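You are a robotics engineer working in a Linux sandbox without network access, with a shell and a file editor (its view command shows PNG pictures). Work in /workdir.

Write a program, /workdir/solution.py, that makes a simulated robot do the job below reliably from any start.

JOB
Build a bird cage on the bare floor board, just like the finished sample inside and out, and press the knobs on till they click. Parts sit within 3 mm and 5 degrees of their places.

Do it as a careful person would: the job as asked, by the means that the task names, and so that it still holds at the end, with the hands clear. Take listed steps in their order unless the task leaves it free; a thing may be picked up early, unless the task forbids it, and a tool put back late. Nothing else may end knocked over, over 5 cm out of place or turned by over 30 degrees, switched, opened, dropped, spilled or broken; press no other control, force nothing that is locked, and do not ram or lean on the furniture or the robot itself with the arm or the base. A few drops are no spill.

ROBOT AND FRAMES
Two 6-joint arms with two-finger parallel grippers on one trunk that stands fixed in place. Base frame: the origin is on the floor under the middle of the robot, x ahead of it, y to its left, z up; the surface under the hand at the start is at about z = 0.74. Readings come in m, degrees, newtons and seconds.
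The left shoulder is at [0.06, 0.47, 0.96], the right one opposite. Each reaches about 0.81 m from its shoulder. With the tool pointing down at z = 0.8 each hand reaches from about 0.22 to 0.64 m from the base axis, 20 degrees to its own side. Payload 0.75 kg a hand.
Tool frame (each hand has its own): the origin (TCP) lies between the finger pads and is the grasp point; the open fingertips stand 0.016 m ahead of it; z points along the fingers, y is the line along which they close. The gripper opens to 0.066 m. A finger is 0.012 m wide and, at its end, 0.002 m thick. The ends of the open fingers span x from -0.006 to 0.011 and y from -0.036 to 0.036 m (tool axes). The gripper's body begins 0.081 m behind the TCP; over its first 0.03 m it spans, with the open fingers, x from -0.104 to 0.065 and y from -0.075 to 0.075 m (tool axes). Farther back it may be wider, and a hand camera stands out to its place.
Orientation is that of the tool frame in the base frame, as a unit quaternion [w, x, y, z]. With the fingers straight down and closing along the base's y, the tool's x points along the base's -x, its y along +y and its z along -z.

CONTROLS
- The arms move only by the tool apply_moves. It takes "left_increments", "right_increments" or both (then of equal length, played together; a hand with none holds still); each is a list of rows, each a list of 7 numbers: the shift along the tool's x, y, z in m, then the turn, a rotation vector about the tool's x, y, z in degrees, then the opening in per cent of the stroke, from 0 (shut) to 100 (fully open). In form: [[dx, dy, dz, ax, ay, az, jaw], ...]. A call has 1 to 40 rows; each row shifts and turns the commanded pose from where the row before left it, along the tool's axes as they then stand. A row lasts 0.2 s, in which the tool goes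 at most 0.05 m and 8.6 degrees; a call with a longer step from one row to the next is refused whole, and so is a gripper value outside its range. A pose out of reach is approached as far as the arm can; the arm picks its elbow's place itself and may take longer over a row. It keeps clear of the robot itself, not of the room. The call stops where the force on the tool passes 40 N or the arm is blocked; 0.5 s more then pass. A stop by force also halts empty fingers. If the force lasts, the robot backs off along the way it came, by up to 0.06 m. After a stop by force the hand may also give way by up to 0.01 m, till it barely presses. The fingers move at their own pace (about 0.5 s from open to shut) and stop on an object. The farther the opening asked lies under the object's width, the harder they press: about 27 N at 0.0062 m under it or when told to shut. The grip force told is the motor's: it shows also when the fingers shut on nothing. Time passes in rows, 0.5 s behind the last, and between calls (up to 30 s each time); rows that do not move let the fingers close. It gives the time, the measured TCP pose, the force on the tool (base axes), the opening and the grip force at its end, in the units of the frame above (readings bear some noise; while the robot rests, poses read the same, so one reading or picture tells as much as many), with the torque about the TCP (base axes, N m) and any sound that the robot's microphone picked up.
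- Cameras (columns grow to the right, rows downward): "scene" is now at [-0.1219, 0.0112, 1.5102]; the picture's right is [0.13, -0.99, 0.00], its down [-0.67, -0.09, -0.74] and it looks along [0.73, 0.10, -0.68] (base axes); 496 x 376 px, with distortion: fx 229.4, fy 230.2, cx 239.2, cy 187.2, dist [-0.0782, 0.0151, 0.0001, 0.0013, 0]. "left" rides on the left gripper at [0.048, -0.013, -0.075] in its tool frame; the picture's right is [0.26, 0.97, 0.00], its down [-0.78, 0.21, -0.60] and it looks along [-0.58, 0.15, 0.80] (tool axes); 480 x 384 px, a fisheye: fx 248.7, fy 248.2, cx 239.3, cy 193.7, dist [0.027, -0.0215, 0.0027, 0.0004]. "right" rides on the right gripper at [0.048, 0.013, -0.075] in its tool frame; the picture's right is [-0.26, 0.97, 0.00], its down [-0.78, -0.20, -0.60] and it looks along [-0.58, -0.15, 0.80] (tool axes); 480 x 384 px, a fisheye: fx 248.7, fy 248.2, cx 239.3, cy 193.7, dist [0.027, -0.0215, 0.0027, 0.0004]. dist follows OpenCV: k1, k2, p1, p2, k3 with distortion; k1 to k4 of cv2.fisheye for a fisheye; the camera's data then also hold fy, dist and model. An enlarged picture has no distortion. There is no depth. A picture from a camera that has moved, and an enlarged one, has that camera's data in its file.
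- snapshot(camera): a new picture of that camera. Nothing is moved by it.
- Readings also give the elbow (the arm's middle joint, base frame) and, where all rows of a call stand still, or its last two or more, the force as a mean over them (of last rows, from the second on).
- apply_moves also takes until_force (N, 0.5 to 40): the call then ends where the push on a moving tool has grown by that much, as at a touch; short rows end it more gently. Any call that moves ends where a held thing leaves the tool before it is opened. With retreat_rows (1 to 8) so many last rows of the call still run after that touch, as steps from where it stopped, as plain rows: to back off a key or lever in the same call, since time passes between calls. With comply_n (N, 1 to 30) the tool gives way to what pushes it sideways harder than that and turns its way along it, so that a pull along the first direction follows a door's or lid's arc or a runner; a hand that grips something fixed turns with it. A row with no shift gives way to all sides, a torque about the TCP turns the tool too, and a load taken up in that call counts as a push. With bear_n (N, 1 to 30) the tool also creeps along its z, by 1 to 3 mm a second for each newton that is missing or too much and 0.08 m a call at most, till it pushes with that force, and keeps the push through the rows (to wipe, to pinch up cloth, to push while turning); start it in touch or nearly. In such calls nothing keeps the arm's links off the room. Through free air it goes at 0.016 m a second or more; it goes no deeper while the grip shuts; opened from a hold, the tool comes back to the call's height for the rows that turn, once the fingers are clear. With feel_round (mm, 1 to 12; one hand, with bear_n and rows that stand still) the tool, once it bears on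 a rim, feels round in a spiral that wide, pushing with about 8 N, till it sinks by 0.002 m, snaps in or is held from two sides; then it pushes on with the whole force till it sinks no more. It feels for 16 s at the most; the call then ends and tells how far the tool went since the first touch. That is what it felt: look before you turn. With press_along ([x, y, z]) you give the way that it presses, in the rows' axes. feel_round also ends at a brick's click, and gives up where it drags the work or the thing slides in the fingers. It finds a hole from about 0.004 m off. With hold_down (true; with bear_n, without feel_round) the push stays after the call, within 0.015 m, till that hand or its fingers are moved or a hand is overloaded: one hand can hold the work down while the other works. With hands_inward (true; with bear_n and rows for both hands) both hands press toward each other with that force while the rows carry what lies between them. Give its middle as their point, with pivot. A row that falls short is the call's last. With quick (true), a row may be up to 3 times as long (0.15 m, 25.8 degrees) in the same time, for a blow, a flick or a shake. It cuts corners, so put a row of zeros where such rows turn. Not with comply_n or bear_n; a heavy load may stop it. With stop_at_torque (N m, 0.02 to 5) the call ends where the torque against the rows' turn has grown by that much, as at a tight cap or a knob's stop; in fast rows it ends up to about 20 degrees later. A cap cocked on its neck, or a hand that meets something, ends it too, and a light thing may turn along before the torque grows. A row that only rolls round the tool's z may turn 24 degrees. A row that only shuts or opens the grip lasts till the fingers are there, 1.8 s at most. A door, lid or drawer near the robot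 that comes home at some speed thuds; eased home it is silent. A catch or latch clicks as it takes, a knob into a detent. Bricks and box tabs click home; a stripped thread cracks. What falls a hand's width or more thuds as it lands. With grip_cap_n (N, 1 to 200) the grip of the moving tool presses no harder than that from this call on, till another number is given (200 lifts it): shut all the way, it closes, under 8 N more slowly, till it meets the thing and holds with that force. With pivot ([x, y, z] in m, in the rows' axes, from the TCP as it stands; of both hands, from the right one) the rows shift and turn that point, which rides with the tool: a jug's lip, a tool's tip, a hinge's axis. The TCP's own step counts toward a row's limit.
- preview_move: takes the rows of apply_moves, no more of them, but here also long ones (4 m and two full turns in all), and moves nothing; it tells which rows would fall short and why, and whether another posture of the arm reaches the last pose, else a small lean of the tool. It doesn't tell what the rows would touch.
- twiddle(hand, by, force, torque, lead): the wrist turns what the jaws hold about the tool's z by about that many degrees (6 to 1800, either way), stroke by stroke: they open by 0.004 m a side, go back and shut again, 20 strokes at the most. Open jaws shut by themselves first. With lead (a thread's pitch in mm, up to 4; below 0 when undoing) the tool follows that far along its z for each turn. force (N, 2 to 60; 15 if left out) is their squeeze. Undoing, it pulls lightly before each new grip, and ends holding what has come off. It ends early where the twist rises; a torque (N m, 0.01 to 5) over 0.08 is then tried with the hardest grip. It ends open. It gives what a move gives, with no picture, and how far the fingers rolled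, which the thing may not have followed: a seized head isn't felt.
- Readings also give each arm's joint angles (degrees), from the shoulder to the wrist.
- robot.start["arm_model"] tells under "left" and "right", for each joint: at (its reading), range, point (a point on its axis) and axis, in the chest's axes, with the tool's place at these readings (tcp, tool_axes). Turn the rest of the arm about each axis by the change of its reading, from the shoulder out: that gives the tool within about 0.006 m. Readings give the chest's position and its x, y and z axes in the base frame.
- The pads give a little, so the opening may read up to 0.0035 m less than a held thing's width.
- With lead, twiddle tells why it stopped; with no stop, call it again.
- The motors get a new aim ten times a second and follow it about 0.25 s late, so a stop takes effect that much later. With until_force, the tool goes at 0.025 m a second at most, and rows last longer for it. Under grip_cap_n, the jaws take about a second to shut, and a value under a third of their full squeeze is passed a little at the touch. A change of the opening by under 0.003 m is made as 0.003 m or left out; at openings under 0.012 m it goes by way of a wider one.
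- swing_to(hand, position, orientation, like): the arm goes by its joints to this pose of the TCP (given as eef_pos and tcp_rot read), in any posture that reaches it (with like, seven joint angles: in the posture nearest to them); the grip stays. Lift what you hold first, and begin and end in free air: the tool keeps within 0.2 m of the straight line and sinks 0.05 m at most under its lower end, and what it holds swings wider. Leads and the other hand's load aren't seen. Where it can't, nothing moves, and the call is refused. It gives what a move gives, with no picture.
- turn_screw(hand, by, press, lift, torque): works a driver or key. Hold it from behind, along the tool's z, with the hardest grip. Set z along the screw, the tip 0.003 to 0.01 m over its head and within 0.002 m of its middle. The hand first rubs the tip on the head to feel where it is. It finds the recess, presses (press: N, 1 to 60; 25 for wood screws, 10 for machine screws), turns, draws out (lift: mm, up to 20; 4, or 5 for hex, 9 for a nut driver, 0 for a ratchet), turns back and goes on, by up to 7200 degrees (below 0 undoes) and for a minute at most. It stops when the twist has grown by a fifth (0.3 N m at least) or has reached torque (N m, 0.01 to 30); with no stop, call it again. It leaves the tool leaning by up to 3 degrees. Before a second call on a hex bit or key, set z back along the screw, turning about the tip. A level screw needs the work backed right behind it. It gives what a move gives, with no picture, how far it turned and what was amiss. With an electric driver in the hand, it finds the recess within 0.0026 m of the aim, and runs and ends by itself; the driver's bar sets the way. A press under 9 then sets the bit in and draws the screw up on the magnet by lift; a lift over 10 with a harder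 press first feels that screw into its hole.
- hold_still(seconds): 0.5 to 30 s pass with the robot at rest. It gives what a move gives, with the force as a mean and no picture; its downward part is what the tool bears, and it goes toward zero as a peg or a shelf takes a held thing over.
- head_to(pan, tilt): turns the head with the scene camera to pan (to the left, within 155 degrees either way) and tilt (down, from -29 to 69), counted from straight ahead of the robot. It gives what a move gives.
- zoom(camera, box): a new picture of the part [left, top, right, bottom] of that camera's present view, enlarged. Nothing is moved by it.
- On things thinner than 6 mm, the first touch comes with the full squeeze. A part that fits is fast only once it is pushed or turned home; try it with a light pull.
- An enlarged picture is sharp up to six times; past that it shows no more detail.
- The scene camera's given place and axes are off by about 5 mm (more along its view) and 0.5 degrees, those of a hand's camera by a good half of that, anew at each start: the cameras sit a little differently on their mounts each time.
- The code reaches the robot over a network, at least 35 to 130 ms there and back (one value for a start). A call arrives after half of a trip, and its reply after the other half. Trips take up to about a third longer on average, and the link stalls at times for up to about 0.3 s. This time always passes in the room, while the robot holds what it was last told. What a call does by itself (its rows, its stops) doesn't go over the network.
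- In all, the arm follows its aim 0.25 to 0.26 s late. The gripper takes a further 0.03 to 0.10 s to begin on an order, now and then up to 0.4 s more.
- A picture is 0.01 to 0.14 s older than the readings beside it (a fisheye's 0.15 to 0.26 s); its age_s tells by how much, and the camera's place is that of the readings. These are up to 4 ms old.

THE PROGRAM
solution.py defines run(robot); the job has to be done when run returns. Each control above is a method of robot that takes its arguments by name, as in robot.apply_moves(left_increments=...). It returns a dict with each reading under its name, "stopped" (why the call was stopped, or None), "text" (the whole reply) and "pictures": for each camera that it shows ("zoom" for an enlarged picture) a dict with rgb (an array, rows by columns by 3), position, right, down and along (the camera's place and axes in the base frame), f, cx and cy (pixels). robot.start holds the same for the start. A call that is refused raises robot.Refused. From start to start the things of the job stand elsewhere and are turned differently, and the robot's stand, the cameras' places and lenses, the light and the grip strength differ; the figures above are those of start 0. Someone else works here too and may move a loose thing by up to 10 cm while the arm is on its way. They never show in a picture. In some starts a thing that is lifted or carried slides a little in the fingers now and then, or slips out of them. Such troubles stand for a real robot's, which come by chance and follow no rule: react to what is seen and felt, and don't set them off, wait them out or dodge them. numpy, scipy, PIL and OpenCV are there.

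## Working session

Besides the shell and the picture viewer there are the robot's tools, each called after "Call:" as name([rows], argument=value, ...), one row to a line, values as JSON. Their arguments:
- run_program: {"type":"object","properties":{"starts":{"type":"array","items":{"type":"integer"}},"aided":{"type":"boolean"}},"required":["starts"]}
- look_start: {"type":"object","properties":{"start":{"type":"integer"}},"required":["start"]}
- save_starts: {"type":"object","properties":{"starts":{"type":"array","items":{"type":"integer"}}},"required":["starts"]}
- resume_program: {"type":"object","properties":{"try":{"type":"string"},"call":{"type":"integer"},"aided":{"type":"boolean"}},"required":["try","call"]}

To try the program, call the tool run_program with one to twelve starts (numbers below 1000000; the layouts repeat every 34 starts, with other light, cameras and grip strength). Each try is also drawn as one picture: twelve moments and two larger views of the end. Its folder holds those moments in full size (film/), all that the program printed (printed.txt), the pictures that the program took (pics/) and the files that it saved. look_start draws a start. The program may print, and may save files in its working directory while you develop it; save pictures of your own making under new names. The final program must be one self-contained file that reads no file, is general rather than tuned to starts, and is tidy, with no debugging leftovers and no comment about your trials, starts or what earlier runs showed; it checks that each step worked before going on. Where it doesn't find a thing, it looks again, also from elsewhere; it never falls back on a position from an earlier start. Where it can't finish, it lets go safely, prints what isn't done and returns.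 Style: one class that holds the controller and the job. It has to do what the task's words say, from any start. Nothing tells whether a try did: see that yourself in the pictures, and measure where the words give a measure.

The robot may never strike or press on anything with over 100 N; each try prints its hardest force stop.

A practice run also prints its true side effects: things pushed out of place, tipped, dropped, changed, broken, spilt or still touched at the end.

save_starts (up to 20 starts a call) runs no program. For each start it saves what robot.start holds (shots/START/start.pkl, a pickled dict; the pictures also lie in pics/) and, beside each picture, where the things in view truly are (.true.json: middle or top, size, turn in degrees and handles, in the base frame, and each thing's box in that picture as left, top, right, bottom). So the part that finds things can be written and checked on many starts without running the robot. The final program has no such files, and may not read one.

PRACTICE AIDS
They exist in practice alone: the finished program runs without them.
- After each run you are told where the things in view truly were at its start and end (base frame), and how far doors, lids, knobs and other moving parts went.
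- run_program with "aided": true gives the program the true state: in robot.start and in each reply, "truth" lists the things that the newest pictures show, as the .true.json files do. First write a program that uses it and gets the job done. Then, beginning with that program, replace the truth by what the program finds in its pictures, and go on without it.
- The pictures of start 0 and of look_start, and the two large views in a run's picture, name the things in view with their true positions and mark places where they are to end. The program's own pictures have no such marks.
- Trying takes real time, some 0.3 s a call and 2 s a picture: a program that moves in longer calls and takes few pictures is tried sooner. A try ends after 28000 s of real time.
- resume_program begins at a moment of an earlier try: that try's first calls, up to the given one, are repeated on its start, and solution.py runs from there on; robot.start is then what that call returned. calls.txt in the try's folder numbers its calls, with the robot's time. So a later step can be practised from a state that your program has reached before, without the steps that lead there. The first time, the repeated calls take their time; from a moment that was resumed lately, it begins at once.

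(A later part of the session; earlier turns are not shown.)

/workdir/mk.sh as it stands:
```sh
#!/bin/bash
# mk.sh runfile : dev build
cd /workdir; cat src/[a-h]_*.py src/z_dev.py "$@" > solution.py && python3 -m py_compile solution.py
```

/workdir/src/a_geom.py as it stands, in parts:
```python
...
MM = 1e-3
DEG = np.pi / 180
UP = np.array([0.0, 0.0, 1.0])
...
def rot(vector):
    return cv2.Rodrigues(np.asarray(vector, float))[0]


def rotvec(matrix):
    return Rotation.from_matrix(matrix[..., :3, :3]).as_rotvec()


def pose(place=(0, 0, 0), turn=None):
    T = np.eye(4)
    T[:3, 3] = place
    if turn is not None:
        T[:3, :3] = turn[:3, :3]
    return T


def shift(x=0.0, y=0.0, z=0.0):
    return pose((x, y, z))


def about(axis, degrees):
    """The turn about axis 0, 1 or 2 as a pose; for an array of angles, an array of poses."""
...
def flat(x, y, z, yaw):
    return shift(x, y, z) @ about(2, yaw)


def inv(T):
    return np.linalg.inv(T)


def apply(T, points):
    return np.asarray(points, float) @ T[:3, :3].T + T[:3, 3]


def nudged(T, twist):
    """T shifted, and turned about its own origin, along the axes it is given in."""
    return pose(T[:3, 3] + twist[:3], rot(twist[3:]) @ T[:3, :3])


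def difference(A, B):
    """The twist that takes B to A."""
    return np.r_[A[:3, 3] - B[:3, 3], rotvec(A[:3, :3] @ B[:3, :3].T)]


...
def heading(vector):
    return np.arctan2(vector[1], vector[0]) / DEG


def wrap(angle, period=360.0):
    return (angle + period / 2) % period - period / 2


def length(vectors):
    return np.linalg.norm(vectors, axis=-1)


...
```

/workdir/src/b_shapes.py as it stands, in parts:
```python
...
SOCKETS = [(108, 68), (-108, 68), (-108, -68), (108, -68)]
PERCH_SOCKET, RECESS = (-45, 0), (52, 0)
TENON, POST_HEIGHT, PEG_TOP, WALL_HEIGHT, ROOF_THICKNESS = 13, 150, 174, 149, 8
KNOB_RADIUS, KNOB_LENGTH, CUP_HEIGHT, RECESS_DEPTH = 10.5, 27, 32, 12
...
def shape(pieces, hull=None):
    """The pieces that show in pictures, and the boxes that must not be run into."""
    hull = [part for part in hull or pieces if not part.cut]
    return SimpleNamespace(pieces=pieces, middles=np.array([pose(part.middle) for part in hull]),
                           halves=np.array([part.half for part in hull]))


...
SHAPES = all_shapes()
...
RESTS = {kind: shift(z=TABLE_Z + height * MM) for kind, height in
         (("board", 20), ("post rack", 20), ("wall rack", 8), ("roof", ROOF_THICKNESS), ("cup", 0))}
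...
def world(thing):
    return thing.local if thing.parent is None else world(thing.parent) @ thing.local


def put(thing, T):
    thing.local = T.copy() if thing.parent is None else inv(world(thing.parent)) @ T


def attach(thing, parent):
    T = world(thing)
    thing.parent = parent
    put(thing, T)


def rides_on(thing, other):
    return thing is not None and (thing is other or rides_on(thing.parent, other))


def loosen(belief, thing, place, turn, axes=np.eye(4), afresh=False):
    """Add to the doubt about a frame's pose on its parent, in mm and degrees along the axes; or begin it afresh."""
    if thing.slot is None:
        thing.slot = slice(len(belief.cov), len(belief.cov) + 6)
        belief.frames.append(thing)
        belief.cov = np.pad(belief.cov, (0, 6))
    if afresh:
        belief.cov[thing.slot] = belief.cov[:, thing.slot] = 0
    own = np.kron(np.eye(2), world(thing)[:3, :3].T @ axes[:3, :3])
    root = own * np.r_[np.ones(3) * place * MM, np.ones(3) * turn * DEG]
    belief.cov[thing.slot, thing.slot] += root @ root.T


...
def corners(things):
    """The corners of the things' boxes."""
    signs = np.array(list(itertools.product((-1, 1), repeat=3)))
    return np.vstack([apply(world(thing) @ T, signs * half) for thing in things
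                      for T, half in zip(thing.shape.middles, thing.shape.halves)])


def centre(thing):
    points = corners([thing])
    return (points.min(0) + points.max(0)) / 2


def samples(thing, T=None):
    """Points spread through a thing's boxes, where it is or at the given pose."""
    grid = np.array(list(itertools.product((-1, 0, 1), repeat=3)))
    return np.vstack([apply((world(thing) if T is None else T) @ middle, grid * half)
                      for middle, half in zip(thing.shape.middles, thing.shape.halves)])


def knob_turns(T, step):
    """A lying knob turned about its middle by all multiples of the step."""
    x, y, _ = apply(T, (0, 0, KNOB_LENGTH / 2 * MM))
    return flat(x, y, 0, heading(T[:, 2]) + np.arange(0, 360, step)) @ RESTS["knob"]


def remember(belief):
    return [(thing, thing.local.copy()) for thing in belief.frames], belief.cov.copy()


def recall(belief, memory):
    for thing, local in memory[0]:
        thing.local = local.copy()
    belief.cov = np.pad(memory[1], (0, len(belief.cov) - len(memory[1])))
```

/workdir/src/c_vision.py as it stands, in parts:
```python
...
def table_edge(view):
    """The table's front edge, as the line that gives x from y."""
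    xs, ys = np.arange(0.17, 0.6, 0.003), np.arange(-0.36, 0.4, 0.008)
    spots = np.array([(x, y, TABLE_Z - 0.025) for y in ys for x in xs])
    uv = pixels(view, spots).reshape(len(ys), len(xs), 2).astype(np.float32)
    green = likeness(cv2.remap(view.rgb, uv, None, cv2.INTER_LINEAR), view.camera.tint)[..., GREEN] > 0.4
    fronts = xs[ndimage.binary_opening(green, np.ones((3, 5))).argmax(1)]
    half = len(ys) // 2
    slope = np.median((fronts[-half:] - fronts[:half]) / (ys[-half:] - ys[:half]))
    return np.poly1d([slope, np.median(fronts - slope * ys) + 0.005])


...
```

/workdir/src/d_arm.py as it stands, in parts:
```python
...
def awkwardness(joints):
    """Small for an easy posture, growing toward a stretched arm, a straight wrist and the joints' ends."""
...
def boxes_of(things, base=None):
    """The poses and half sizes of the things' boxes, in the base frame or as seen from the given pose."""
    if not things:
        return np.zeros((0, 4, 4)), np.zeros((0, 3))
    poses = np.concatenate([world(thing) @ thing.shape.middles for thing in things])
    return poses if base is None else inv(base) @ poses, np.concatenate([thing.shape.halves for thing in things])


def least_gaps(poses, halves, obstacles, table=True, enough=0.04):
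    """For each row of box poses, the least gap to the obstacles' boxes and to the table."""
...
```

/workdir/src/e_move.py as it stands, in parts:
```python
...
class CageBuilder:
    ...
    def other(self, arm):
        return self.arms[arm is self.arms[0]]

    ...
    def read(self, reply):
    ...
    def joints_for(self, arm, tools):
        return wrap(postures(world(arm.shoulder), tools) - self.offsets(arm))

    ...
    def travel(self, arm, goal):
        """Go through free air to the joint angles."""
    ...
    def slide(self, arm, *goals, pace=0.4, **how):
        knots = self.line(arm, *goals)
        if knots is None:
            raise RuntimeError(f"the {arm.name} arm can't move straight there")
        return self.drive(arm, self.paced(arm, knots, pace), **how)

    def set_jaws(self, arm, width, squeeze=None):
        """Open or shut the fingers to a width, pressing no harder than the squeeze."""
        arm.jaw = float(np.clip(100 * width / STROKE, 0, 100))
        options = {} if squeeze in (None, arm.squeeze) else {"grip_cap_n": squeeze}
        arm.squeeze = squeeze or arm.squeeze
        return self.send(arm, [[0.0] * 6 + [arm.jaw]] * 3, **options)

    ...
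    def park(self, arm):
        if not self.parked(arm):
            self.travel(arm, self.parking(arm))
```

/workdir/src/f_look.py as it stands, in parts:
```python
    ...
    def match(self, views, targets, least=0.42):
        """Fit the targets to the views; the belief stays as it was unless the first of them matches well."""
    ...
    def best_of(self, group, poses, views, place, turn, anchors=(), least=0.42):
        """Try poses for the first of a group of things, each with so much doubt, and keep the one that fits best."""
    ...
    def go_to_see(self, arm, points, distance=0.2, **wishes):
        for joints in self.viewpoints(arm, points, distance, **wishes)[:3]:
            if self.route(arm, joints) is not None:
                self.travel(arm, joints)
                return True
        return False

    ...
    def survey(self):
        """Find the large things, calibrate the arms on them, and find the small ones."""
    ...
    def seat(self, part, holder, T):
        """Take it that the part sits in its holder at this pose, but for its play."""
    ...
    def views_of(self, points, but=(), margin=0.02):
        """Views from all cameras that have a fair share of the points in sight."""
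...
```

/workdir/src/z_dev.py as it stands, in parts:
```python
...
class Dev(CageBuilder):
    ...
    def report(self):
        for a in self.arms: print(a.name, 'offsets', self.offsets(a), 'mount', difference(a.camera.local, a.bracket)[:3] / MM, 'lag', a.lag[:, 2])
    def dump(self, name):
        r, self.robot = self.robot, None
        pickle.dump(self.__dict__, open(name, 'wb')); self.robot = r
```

```bash
cd /workdir && python3 - <<'E'
s=open('src/c_vision.py').read()
s=s.replace("np.median(fronts - slope * ys) + 0.005])","np.median(fronts - slope * ys)])")
open('src/c_vision.py','w').write(s)
s=open('src/b_shapes.py').read()
s=s.replace('''def loosen(belief, thing, place, turn, axes=np.eye(4), afresh=False):
    """Add to the doubt about a frame's pose on its parent, in mm and degrees along the axes; or begin it afresh."""''','''def loosen(belief, thing, place, turn, axes=np.eye(4), afresh=False, pivot=None):
    """Add to the doubt about a frame's pose on its parent, or begin it afresh.

    It is given in mm along the axes, and in degrees about them at the pivot or else at the frame's origin.
    """''')
s=s.replace('''    own = np.kron(np.eye(2), world(thing)[:3, :3].T @ axes[:3, :3])
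''','''    own = np.kron(np.eye(2), world(thing)[:3, :3].T @ axes[:3, :3])
    if pivot is not None:
        own[:3, 3:] = np.cross(apply(inv(world(thing)), pivot), own[3:, 3:].T).T
''')
open('src/b_shapes.py','w').write(s)
E
cat > src/d_grips.py <<'E'
# ---------------------------------------------------------------- how each thing is held

PINCH = np.array([0.0028, 0, 0.0055])  # the middle of the pads in the tool's frame
BACK_OFF, LIFT, HOVER = 0.045, 0.035, 0.012


def handling(kind, width, spare, depth, points, azimuths, tilts, cost, shallow=0, squeeze=200, upright=np.eye(4)):
    """A thing's grips: at points, closing across each azimuth, leaning by each tilt, and either way round.

    In mm: its width there, how much wider the jaws open, how deep it goes into its place, and how much nearer to the
    fingertips than usual it is held.
    """
    options = list(itertools.product(points, azimuths, tilts, (0, 180)))
    tools = np.array([pose(np.multiply(point, MM)) @ upright @ about(2, azimuth) @ about(1, 180 - tilt) @ about(2, roll)
                      @ pose(-PINCH - UP * shallow * MM) for point, azimuth, tilt, roll in options])
    own = SHAPES[kind].middles, SHAPES[kind].halves
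    free = least_gaps(tools[:, None] @ SHAPES["hand"].middles, SHAPES["hand"].halves, own, table=False) > 0.006
    free &= [tilt > 0 or roll == 0 for _, _, tilt, roll in options]
    costs = np.array([cost(point, azimuth, tilt) for point, azimuth, tilt, _ in options])
    return SimpleNamespace(width=width * MM, opening=(width + spare) * MM, squeeze=squeeze, depth=depth * MM,
                           tools=tools[free], costs=costs[free])


def leaning(best, leeway):
    return lambda point, azimuth, tilt: ((tilt - best) / leeway) ** 2


def wall_handling(kind, offsets):
    return handling(kind, 6, 18, POST_HEIGHT, [(x, 0, 141) for x in offsets], (0, 180), range(0, 71, 10),
                    lambda point, azimuth, tilt: (point[0] / 55) ** 2 + (tilt / 70) ** 2)


ALL_ROUND = range(0, 360, 15)
HANDLING = {
    "perch": handling("perch", 11, 22, TENON, [(0, 0, 56)], (90, 270), range(0, 76, 15), leaning(0, 90)),
    "cup": handling("cup", 38, 22, RECESS_DEPTH, [(0, 0, 26)], ALL_ROUND, range(0, 61, 15), leaning(0, 60), squeeze=10),
    "post": handling("post", 20, 16, TENON, [(0, 0, 132), (0, 0, 105)], range(0, 360, 90), range(15, 91, 15),
                     leaning(40, 80)),
    "short wall": wall_handling("short wall", range(-40, 41, 20)),
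    "long wall": wall_handling("long wall", range(-75, 76, 25)),
    "door wall": wall_handling("door wall", range(-75, 76, 25)),
    "roof": handling("roof", 23, 24, PEG_TOP - POST_HEIGHT, [(0, 0, 27)], ALL_ROUND, range(0, 61, 15), leaning(0, 60)),
    "knob": handling("knob", 21, 20, 16, [(0, 0, 13)], (0, 180), range(0, 121, 10), leaning(45, 80), shallow=5),
    # A knob that is only to be laid down elsewhere may be taken any way.
    "lying knob": handling("knob", 26, 22, 0, [(0, 0, 13)], ALL_ROUND, range(0, 71, 14), shallow=5, upright=about(1, -90),
                           cost=lambda point, azimuth, tilt: (tilt / 80) ** 2 + abs(wrap(azimuth, 180)) / 60),
    # The board is dragged by fingers that spread in the cup's recess, the wall rack by one of its rails.
    "board": handling("board", 30, -24, 0, [(*RECESS, -3)], ALL_ROUND, range(0, 46, 15), leaning(0, 35), shallow=6),
    "wall rack": handling("wall rack", 16, 20, 0, [(x, y, 16) for x in (-45, 45) for y in (-70, 0)], (90, 270),
                          range(0, 61, 15), leaning(15, 60))}


E
cat > src/g_plan.py <<'E'
    # ------------------------------------------------------------ choosing grips and spots

    def stances(self, arm, places, grips, rise):
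        """How awkward each grip is at each place, and the joints: backed off, at the place, half risen and risen."""
        tools = places[:, None] @ grips
        joints = self.joints_for(arm, np.stack([tools @ shift(z=-BACK_OFF), tools, shift(z=rise / 2) @ tools,
                                                shift(z=rise) @ tools], 2))
        cost = awkwardness(joints).max(-2)
        cost[np.abs(np.diff(joints, axis=-3)).max((-3, -1)) > 50] = np.inf
        return cost.min(-1), np.take_along_axis(joints, cost.argmin(-1)[..., None, None, None], -2)[..., 0, :]

    def tightness(self, arm, joints, width, opening, obstacles):
        """A cost for each stance that grows as the arm comes near to things."""
        if not len(joints):
            return np.zeros(0)
        way = np.concatenate([joints, (joints[:, :2] + joints[:, 1:3]) / 2], 1)
        widths = np.tile([opening, opening, width, width, opening, width], len(way))
        gaps = self.gaps(arm, way.reshape(-1, 6), obstacles, widths).reshape(len(way), -1)
        gaps = np.minimum(gaps.min(1), gaps[:, 0] / 2)
        return np.where(gaps > 0.0012, (np.maximum(0.009 - gaps, 0) / 0.005) ** 2, np.inf)

    def takes(self, arm, part, how, but=()):
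        """The cost of taking a part where it is by each grip, and the stances."""
        (cost,), (joints,) = self.stances(arm, world(part)[None], how.tools, LIFT)
        able, obstacles = np.isfinite(cost), self.obstacles(arm, [part, *but], other_arm=False)
        cost[able] += how.costs[able] + self.tightness(arm, joints[able], how.width, how.opening, obstacles)
        return cost, joints

    def plan(self, part, how, goals, rise, extra=0.0):
        """The best arm and grip to take a part to one of the goals, each of which may cost extra; or None."""
        best = SimpleNamespace(cost=np.inf)
        for arm in self.arms:
            taking, take = self.takes(arm, part, how)
            grips, obstacles = np.flatnonzero(np.isfinite(taking)), self.obstacles(arm, [part], other_arm=False)
            if not len(grips) or not len(goals):
                continue
            putting, put_down = self.stances(arm, goals, how.tools[grips], rise)
            total = putting + taking[grips] + np.reshape(extra, (-1, 1))
            order = np.argsort(total, axis=None)[:min(np.isfinite(total).sum(), 1500)]
            for first in range(0, len(order), 60):
                goal, grip = np.unravel_index(order[first:first + 60], total.shape)
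                if total[goal[0], grip[0]] > best.cost:
                    break
                cost = total[goal, grip] + self.tightness(arm, put_down[goal, grip], how.width, how.width + 0.01, obstacles)
                k = cost.argmin()
                if cost[k] < best.cost:
                    best = SimpleNamespace(cost=cost[k], arm=arm, part=part, how=how, grip=how.tools[grips[grip[k]]],
                                           goal=goals[goal[k]], start=world(part).copy(),
                                           take=take[grips[grip[k]], 0], hover=put_down[goal[k], grip[k], 3])
        return best if np.isfinite(best.cost) else None

    @staticmethod
    def goals(place, board):
        """The poses that look the same as a part in its place, on a board with the given pose."""
        return board @ place.local @ about(2, np.arange(0, 360, place.symmetry))

    def plan_for(self, part, place):
        how, goals = HANDLING[part.kind], self.goals(place, world(self.board))
        # A wall may be let go a little early, so that the fingers stay clear of the pegs.
        early = np.array([0, 0.012, 0.024] if "wall" in part.kind else [0])
        plans = [self.plan(part, how, shift(z=z) @ goals, how.depth + HOVER - z, z / 0.02) for z in early]
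        return min(filter(None, plans), key=lambda plan: plan.cost, default=None)

    def placing(self, arm, place, boards):
        """How awkward each grip is at a place, for each pose of the board."""
        how = HANDLING[place.kind]
        goals = np.array([self.goals(place, board)[::max(1, 45 // place.symmetry)] for board in boards])
        cost = self.stances(arm, goals.reshape(-1, 4, 4), how.tools, how.depth + HOVER)[0]
        return cost.reshape(*goals.shape[:2], -1).min(1)

    def room(self, thing, poses, others):
        """The gap between a thing in each pose and some other things."""
        return least_gaps(poses[:, None] @ thing.shape.middles, thing.shape.halves, boxes_of(others), False, 0.1)

    def on_table(self, poses, points):
        """How far inside the table's front edge the points lie, at the least, for each pose."""
        spots = poses @ np.c_[points, np.ones(len(points))].T
        return (spots[:, 0] - self.edge(spots[:, 1])).min(1)

    def plan_aside(self, part, board, keep_free=None):
        """A plan to lay a part on a free spot from where it can go to its place, on a board with the given pose."""
        how, count = HANDLING[part.kind], 2500
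        spots = np.array([flat(*spot, 0, yaw) for *spot, yaw in
                          self.chance.uniform((0.27, -0.52, 0), (0.68, 0.55, 360), (count, 3))]) @ RESTS[part.kind]
        spots[:100, :2, 3] = world(part)[:2, 3]
        others = [thing for thing in self.things if thing is not part]
        room = self.room(part, spots, others)
        if keep_free is not None:
            room = np.minimum(room, least_gaps(spots[:, None] @ part.shape.middles, part.shape.halves, keep_free, False, 0.1))
        inside = self.on_table(spots, apply(inv(world(part)), corners([part])))
        good = np.flatnonzero((room > 0.018) & (inside > 0.02))[:250]
        spots, onward = spots[good], np.full(len(good), 8.0)
        places = [place for place in self.places if place.kind == part.kind and not place.part]
        for arm in self.arms if len(good) else ():
            placing = np.min([self.placing(arm, place, [board])[0] for place in places], 0) + how.costs
            onward = np.minimum(onward, (self.stances(arm, spots, how.tools, LIFT)[0] + placing).min(1))
        extra = onward + (np.maximum(0.08 - room[good], 0) / 0.04) ** 2 + np.maximum(0.05 - inside[good], 0) / 0.03
        best = np.argsort(extra)[:60]
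        return self.plan(part, HANDLING.get("lying " + part.kind, how), spots[best], LIFT, extra[best])

    def loose_and_small(self):
        return [part for part in self.parts if part in self.things and part.parent is None and part.kind in ("knob", "cup")]

    def sweep(self, thing, goal):
        """Poses along which a thing can be dragged to a goal, the small things in that way, and a cost."""
        small, start = self.loose_and_small(), world(thing)
        large = [other for other in self.things if other not in small and not rides_on(other, thing)]
        twist, count = difference(goal, start), 40
        vias = twist * self.chance.uniform(0, 1, (count, 2))[:, [0, 0, 0, 1, 1, 1]]
        vias[:, :2] += self.chance.normal(0, 0.03, (count, 2))
        vias[0] = twist / 2
        paths = np.array([[nudged(start, t) for t in np.vstack([np.linspace(0, via, 9), np.linspace(via, twist, 9)[1:]])]
                          for via in vias])
        poses = paths.reshape(-1, 4, 4)
        room = self.room(thing, poses, large).reshape(count, -1)
        swept = np.array([self.room(thing, poses, [other]).reshape(count, -1)[:, 1:].min(1) < 0.01 for other in small])
        cost = (np.maximum(np.minimum(room[:, 0] - 0.002, 0.012) - room.min(1), 0) / 0.003 + np.sum(swept, 0)
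                + 3 * (length(vias[:, :2]) + length(vias[:, :2] - twist[:2])))
        k = cost.argmin()
        return SimpleNamespace(path=paths[k], cost=cost[k], goal=goal,
                               in_way=[other for other, hit in zip(small, swept) if hit[k]])

    def building_site(self):
        """The sweep to a pose of the board in which the arms reach all its places."""
        boards = np.array([flat(x, y, 0, yaw) @ RESTS["board"] for x in np.arange(0.36, 0.5, 0.02)
                           for y in np.arange(-0.1, 0.19, 0.025) for yaw in range(0, 360, 15)])
        small = self.loose_and_small()
        large = [thing for thing in self.things if thing not in small and thing is not self.board]
        inside = self.on_table(boards, np.array([(x, y, 0) for x, y in SOCKETS]) * MM)
        boards = boards[(self.room(self.board, boards, large) > 0.02) & (inside > 0.006)]
        boards = boards[np.argsort(boards[:, 0, 3] + 0.3 * np.abs(boards[:, 1, 3] - 0.04))[:260]]
        if not len(boards):
            raise RuntimeError("there is no room for the board within reach")
        cost = 0.4 * length(rotvec(boards @ inv(world(self.board))))
        for kind in sorted({place.kind for place in self.places}):
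            how, parts = HANDLING[kind], [part for part in self.parts if part.kind == kind and part in self.things]
            # Taking a part is counted no dearer than laying it aside, or handing it on by way of a holder.
            taking = [np.min([how.costs + 4] + [self.takes(arm, part, how, self.parts)[0] for part in parts], 0)
                      for arm in self.arms]
            for place in self.places:
                if place.kind == kind and kind != "cup":
                    cost += np.minimum(15, np.min([(self.placing(arm, place, boards) + grips).min(1)
                                                   for arm, grips in zip(self.arms, taking)], 0))
        cost += 0.6 * sum(self.room(self.board, boards, [other]) < 0.01 for other in small)
        sweeps = [(cost[k], self.sweep(self.board, boards[k])) for k in np.argsort(cost)[:8]]
        return min(sweeps, key=lambda pair: pair[0] + 0.5 * pair[1].cost)[1]

    def plan_pull(self, thing, path):
        """The arm and grip that drag a thing best, and farthest, along a path; or None."""
        how, best = HANDLING[thing.kind], SimpleNamespace(cost=np.inf)
        for arm in self.arms:
            awkward, joints = self.stances(arm, path, how.tools, 0.02)
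            awkward[1:][np.abs(np.diff(joints[:, :, 1], axis=0)).max(-1) > 30] = np.inf
            cost = np.maximum.accumulate(awkward) + how.costs + np.linspace(10, 0, len(path))[:, None]
            cost[:2] = np.inf
            obstacles = self.obstacles(arm, [other for other in self.things if rides_on(other, thing)], other_arm=False)
            taking = self.takes(arm, thing, how)[0]
            for grip in np.argsort(cost.min(0) + taking)[:25]:
                able = np.isfinite(np.maximum.accumulate(awkward[:, grip]))
                tight = np.full(len(path), np.inf)
                tight[able] = self.tightness(arm, joints[able, grip], how.width, how.width, obstacles)
                total = cost[:, grip] + np.maximum.accumulate(tight) + taking[grip]
                if total.min() < best.cost:
                    best = SimpleNamespace(cost=total.min(), arm=arm, part=thing, how=how, grip=how.tools[grip],
                                           start=path[0], take=joints[0, grip, 0], path=path[1:total.argmin() + 1])
        return best if np.isfinite(best.cost) else None

E
cat > src/h_job.py <<'E'
    # ------------------------------------------------------------ taking and putting down

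    def confirm(self, thing):
        """Look at a thing that should be about where it is believed to be, and at what it stands with."""
        lead = thing.parent or thing
        group = [thing] + [other for other in self.things if rides_on(other, lead) and other is not thing]
        loosen(self.belief, lead, (1.5, 1.5, 0), (0, 0, 5 if lead.kind == "knob" else 0.5))
        views = self.views_of(samples(thing), [thing], 0.03)
        if thing.kind == "knob" and self.best_of([thing], knob_turns(world(thing), 45), views, (4, 4, 0), (0, 0, 15)):
            return
        if not self.match(views, group).good:
            raise RuntimeError(f"the {thing.name} isn't where it was")

    def reach(self, plan):
        """Bring the fingers round a thing, after a last look at it."""
        arm, part = plan.arm, plan.part
        self.set_jaws(arm, plan.how.opening, plan.how.squeeze)
        self.travel(arm, plan.take)
        self.confirm(part)
        moved = difference(world(part) @ plan.grip, plan.start @ plan.grip)
        if length(moved[:3]) > 0.012 or length(moved[3:]) > 20 * DEG:
            raise RuntimeError(f"the {part.name} has moved")
        grip = world(part) @ plan.grip
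        self.slide(arm, grip @ shift(z=-0.6 * BACK_OFF), grip)
        if not self.settle(arm, grip, [PINCH], 0.0012) and length(difference(world(arm.tool), grip)[:3]) > 0.004:
            raise RuntimeError(f"the fingers don't get round the {part.name}")

    def settle(self, arm, tool, points, tolerance, tries=3):
        """Correct the arm until points of the tool's frame are where they would be with the tool at this pose."""
        for attempt in range(tries + 1):
            if np.abs(apply(world(arm.tool), points) - apply(tool, points)).max() < tolerance:
                return True
            if attempt < tries:
                self.slide(arm, tool, pace=0.1)
        return False

    def take(self, plan):
        """Grip a part, lift it, and see how it sits in the fingers."""
        arm, part, how = plan.arm, plan.part, plan.how
        self.reach(plan)
        self.set_jaws(arm, 0)
        if not -0.007 < arm.width - how.width < 0.006 or arm.width < 0.001:
            raise RuntimeError(f"the fingers missed the {part.name}")
        attach(part, arm.tool)
        arm.held = part
        if how is HANDLING[part.kind]:
            # The pads square the part up and centre it between them.
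            off = difference(pose(-PINCH) @ part.local @ plan.grip @ pose(PINCH), np.eye(4)) * (1, 0, 1, 0, 1, 0)
            part.local = pose(PINCH + off[:3], rot(off[3:])) @ pose(-PINCH) @ inv(plan.grip)
        self.slacken(arm, 3, afresh=True)
        self.slide(arm, shift(z=LIFT) @ world(arm.tool), pace=0.25, touching=True)

    def slacken(self, arm, scale, afresh=False):
        """Allow for the held part to have slid and turned between the pads."""
        T = world(arm.tool)
        loosen(self.belief, arm.held, scale * np.array((0.5, 0.15, 0.5)), scale * np.array((0.25, 0.8, 0.25)), T, afresh,
               apply(T, PINCH))

    def sight(self, arm, points, others=(), slack=1.0):
        """See the held part anew, together with other things round the points."""
        part = arm.held
        views = self.views_of(points, [part, *others])
        for scale in (slack, 10):
            memory = remember(self.belief)
            self.slacken(arm, scale)
            if self.match(views, [part, *others]).good:
                return
            recall(self.belief, memory)
        raise RuntimeError(f"the {part.name} isn't seen in the fingers")

    @staticmethod
    def tool_for(arm, T):
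        """The tool's pose that brings the held part to this one."""
        return T @ inv(arm.held.local)

    def let_go(self, arm, width):
        """Open the fingers a little and back off along them."""
        if arm.held:
            attach(arm.held, None)
            arm.held = None
        self.set_jaws(arm, width)
        self.slide(arm, world(arm.tool) @ shift(z=-BACK_OFF), touching=True)

    def lay_aside(self, plan):
        arm, part = plan.arm, plan.part
        self.take(plan)
        self.travel(arm, plan.hover)
        goal = plan.goal @ plan.grip
        self.slide(arm, shift(z=0.008) @ goal, shift(z=0.0005) @ goal, pace=0.25, touching=True)
        self.let_go(arm, plan.how.opening)
        T = world(part)
        yaw = heading(T[:, 2] if part.kind == "knob" else T[:, 0])
        put(part, flat(*centre(part)[:2], 0, yaw) @ RESTS[part.kind])
        loosen(self.belief, part, (3, 3, 0), (0, 0, 4), afresh=True)
        self.confirm(part)

    # ------------------------------------------------------------ dragging

    def pull(self, plan):
        """Drag the board or a rack along the plan's path."""
        arm, thing = plan.arm, plan.part
        self.reach(plan)
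        self.set_jaws(arm, plan.how.width + 0.008 if thing is self.board else 0)
        grip = inv(world(thing)) @ world(arm.tool)
        self.slide(arm, *(plan.path @ grip), pace=0.35, touching=True)
        T = world(arm.tool) @ inv(grip)
        put(thing, flat(*T[:2, 3], 0, heading(T[:, 0])) @ RESTS[thing.kind])
        self.let_go(arm, plan.how.opening)
        loosen(self.belief, thing, (4, 4, 0), (0, 0, 3), afresh=True)
        self.confirm(thing)

    def drag(self, thing, sweep, board):
        """Clear the way and drag a thing to the sweep's goal; the board is to be built on at the given pose."""
        for _ in range(10):
            off = difference(sweep.goal, world(thing))
            if length(off[:3]) < 0.008 and length(off[3:]) < 4 * DEG:
                return
            if sweep.in_way:
                way = np.concatenate(sweep.path[:, None] @ thing.shape.middles), np.tile(thing.shape.halves, (len(sweep.path), 1))
                plans = filter(None, [self.plan_aside(part, board, way) for part in sweep.in_way])
                plan = min(plans, key=lambda plan: plan.cost, default=None)
                if plan:
                    self.lay_aside(plan)
                    sweep.in_way.remove(plan.part)
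                    continue
            plan = self.plan_pull(thing, sweep.path)
            if not plan:
                break
            self.pull(plan)
            sweep = self.sweep(thing, sweep.goal)
        raise RuntimeError(f"the {thing.name} can't be dragged within reach")

    # ------------------------------------------------------------ fitting the parts

    def cage(self):
        return [thing for thing in self.things if rides_on(thing, self.board)]

    def watch(self, arm, points, plan):
        """Bring the other hand's camera to where it sees the points from the side, clear of the arm's way."""
        way = np.concatenate([T @ part.shape.middles for part in arm.body[-3:] for T in
                              [shift(z=-plan.how.depth - HOVER) @ world(part) @ shift(z=z) for z in (0, -BACK_OFF)]])
        halves = np.concatenate([part.shape.halves for part in arm.body[-3:] for _ in range(2)])

        def aslant(ways, _):
            return 2 * np.abs(ways[:, 0]) + 4 * np.abs(ways[:, 2] + 0.55)

        self.go_to_see(self.other(arm), points, preference=aslant, but=[arm.held, self.board], keep_off=(way, halves))

    def fit_part(self, plan, place):
        """Take a part and put it in its place on the board."""
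        arm, part, depth = plan.arm, plan.part, plan.how.depth
        seated = inv(world(self.board)) @ plan.goal
        early = seated[2, 3] - place.local[2, 3]
        seated[2, 3] -= early
        self.park(self.other(arm))
        self.take(plan)
        self.travel(arm, plan.hover)
        mouth = samples(part, shift(z=depth) @ world(self.board) @ seated)
        mouth = mouth[mouth[:, 2] < mouth[:, 2].min() + 0.03]
        self.watch(arm, mouth, plan)
        loosen(self.belief, self.board, (0.7, 0.7, 0), (0, 0, 0.3))
        self.sight(arm, np.vstack([mouth, samples(part)]), self.cage())
        if "wall" in part.kind:
            self.thread_wall(arm, seated, early)
        else:
            self.plug(arm, seated, depth, mouth)
        if part.kind == "knob":
            self.press(arm)
        self.let_go(arm, plan.how.width + 0.01)
        self.seat(part, self.board, world(self.board) @ seated)
        self.confirm(part)
        place.part = part

    def plug(self, arm, seated, depth, mouth):
        """Lower the held part into its socket or onto its pegs, from just above and with a look before and after."""
        part = arm.held
        tips = apply(inv(world(arm.tool)), mouth + UP * HOVER)

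        def tool_at(height):
            return self.tool_for(arm, shift(z=height) @ world(self.board) @ seated)

        for _ in range(6):
            self.slide(arm, tool_at(depth + 0.004), pace=0.2)
            self.sight(arm, np.vstack([mouth, samples(part)]), self.cage(), 0.3)
            self.settle(arm, tool_at(depth + 0.003), tips, 0.0008)
            self.slide(arm, tool_at(0), pace=0.12, touching=True)
            loosen(self.belief, self.board, (0.5, 0.5, 0), (0, 0, 0.2))
            self.sight(arm, np.vstack([mouth, samples(part)]), self.cage(), 2)
            off = inv(world(self.board) @ seated) @ world(part)
            print("   plug off", off[:3, 3] / MM, rotvec(off) / DEG, "tool", difference(world(arm.tool), tool_at(0))[:3] / MM)
            if off[2, 3] < depth - 0.006 and length(off[:2, 3]) < 0.003:
                return
        raise RuntimeError(f"the {part.name} doesn't go in")

E
cat > src/run2.py <<'E'
def run(robot):
    d = Dev(robot)
    try:
        d.survey(); d.dump('s1.pkl'); d.report()
        sw = d.building_site(); print('site', sw.goal[:3,3], heading(sw.goal[:,0]), [p.name for p in sw.in_way], 'call', d.calls)
        d.drag(d.board, sw, sw.goal); d.dump('s2.pkl'); print('dragged', d.calls)
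    except RuntimeError as e:
        print('FAILED', e); d.dump('fail.pkl')
E
./mk.sh src/run2.py
```

```text
(no output)
```

Call:
run_program(starts=[1])

```text
start 1: the program ran to its end; ended at 143 s after 56 calls; force stops 0; side effects: cage knob3 is still touched; picture: runs/013_start1/film.png
truly, at the start (base frame, m): cage floor board middle [0.508, -0.021, 0.75], turned -100.0 degrees; cage post middle [0.332, -0.259, 0.84], turned -88.0 degrees; cage post middle [0.334, -0.309, 0.84], turned -88.0 degrees; cage post middle [0.335, -0.359, 0.84], turned -88.0 degrees; cage post middle [0.337, -0.409, 0.84], turned -88.0 degrees; short cage wall middle [0.297, 0.321, 0.822], turned -85.0 degrees; short cage wall middle [0.367, 0.327, 0.822], turned -85.0 degrees; cage door wall middle [0.437, 0.332, 0.822], turned -85.0 degrees; long cage wall middle [0.506, 0.338, 0.822], turned -85.0 degrees; bird perch middle [0.33, -0.209, 0.788], turned -88.0 degrees; seed cup middle [0.311, -0.033, 0.756], turned 176.0 degrees; cage roof middle [0.562, -0.377, 0.76], turned 87.0 degrees; corner knob middle [0.47, 0.188, 0.75], turned 84.0 degrees; corner knob middle [0.298, -0.124, 0.75], turned 135.0 degrees; corner knob middle [0.416, -0.202, 0.75], turned 96.0 degrees; corner knob middle [0.289, 0.088, 0.75], turned -138.0 degrees
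truly, at the end (base frame, m): cage floor board middle [0.508, -0.021, 0.75], turned -100.0 degrees; cage post middle [0.332, -0.259, 0.84], turned -88.0 degrees; cage post middle [0.334, -0.309, 0.84], turned -88.0 degrees; cage post middle [0.335, -0.359, 0.84], turned -88.0 degrees; cage post middle [0.337, -0.409, 0.84], turned -88.0 degrees; short cage wall middle [0.297, 0.321, 0.822], turned -85.0 degrees; short cage wall middle [0.367, 0.327, 0.822], turned -85.0 degrees; cage door wall middle [0.437, 0.332, 0.822], turned -85.0 degrees; long cage wall middle [0.506, 0.338, 0.822], turned -85.0 degrees; bird perch middle [0.33, -0.209, 0.788], turned -88.0 degrees; seed cup middle [0.555, 0.524, 0.756], turned -55.0 degrees; cage roof middle [0.562, -0.377, 0.76], turned 87.0 degrees; corner knob middle [0.47, 0.188, 0.75], turned 84.0 degrees; corner knob middle [0.298, -0.124, 0.75], turned 135.0 degrees; corner knob middle [0.416, -0.202, 0.75], turned 96.0 degrees; corner knob middle [0.29, 0.086, 0.787], turned -43.0 degrees
97/245 perch 1/postR:0.93/117 post 2/postR:0.84/149 all 0.92 strain 2.3 moved [-0.56 -2.55  0.  ] [0.   0.   0.61] 0.1s
  [11@9] match scene ok wallR:0.81/253 short wall 1/wallR:0.92/497 short wall 2/wallR:0.91/457 all 0.89 strain 0.7 moved [1.79 2.77 0.  ] [ 0.    0.   -0.42] 0.2s
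  [12@10] match scene ok roof:0.91/358 all 0.90 strain 0.1 moved [-0.1  -0.79  0.  ] [-0.    0.   -0.03] 0.1s
  [13@12] match left ok board:0.89/442 S:0.79/50 perch 1/S:0.00/0 all 0.81 strain 2.7 moved [ 1.84 -3.02  0.  ] [ 0.   0.  -0.1] 0.4s
  [14@14] match left ok board:0.86/366 S:0.71/130 perch 1/S:0.00/0 all 0.76 strain 1.7 moved [0.95 0.12 0.  ] [ 0.   -0.   -0.19] 0.3s
  [15@16] match left ok board:0.90/428 S:0.82/76 perch 1/S:0.00/0 all 0.77 strain 3.1 moved [ 0.24 -0.56  0.  ] [-0.   -0.   -0.02] 0.3s
  [16@19] match left ok board:0.89/444 S:0.73/107 perch 1/S:0.63/24 all 0.82 strain 2.9 moved [-0.28  0.31  0.  ] [ 0.   -0.    0.01] 0.2s
  [17@22] match right ok board:0.74/455 S:0.82/111 perch 1/S:0.65/17 all 0.63 strain 1.8 moved [1.55 1.67 0.  ] [0.   0.   0.09] 0.4s
  [18@24] match right ok board:0.89/408 S:0.68/121 perch 1/S:0.57/27 all 0.70 strain 2.6 moved [ 0.77  0.06 -0.  ] [-0.    0.    0.08] 0.4s
  [19@26] match right ok board:0.89/433 S:0.75/123 perch 1/S:0.57/27 all 0.69 strain 2.6 moved [ 0.37  0.18 -0.  ] [-0.   -0.    0.04] 0.4s
  [20@28] match right ok board:0.74/203 S:0.40/2 perch 1/S:0.00/0 all 0.70 strain 2.9 moved [1.   0.39 0.  ] [ 0.   -0.    0.09] 0.2s
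  [21@33] best_of scene cup n=4 worth 0.77 at [309.41 -33.62 756.  ] 0.1s
  [22@33] best_of scene knob 1 n=32 worth 0.68 at [465.09 187.56 750.5 ] 0.7s
  [23@33] best_of scene knob 2 n=32 worth 0.63 at [284.87  83.78 750.5 ] 0.8s
  [24@33] best_of scene knob 3 n=32 worth 0.68 at [ 292.84 -126.87  750.5 ] 0.7s
  [25@33] best_of scene knob 4 n=32 worth 0.66 at [ 414.24 -203.54  750.5 ] 0.8s
left offsets [ 0.78  0.02 -0.3  -3.47 -0.55  0.59] mount [-1.43 -1.18 -0.49] lag [0.97 0.89 0.97 0.84 0.85 1.01]
right offsets [-0.23  0.31  0.11 -0.   -1.28  1.08] mount [2.16 0.51 1.15] lag [0.93 0.99 0.96 0.89 0.75 0.63]
site [0.36 0.05 0.76] 75.0 ['cup', 'knob 2'] call 33
  [26@37] match scene+left ok cup:0.73/436 all 0.72 strain 0.9 moved [-1.   -0.61  0.  ] [ 0.    0.   -1.63] 0.1s
  [27@48] match scene+left ok cup:0.72/390 all 0.70 strain 1.3 moved [-0.34  0.14  0.  ] [0.   0.   0.09] 0.1s
  [28@52] best_of scene+left knob 2 n=8 worth 0.94 at [286.65  86.77 750.5 ] 0.5s
FAILED the left arm finds no free way
```

```bash
cd /workdir && ls && wc -l src/*
```

```text
__pycache__
an.py
ba.py
ba_sets.pkl
col.pkl
dev.py
dev_old.py
e1.py
e2.py
e3.py
e4.py
e5.py
e6.py
e7.py
lay.py
m.png
mk.sh
mont.py
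mounts.pkl
pics
reach.py
runs
shape.json
shots
solution.py
src
src_old
start0
t1.py
t10.py
t11.py
t12.py
t13.py
t2.py
t3.py
t4.py
t5.py
t6.py
t7.py
t8.py
t9.py
t_cons.py
t_feas.py
t_fing.py
t_k.py
tab.py
tab.txt
tour.pkl
v
  110 src/a_geom.py
  224 src/b_shapes.py
  351 src/c_vision.py
   90 src/d_arm.py
   52 src/d_grips.py
  279 src/e_move.py
  197 src/f_look.py
  167 src/g_plan.py
  194 src/h_job.py
  102 src/kin.py
   10 src/run1.py
    8 src/run2.py
   42 src/z_dev.py
 1826 total
```

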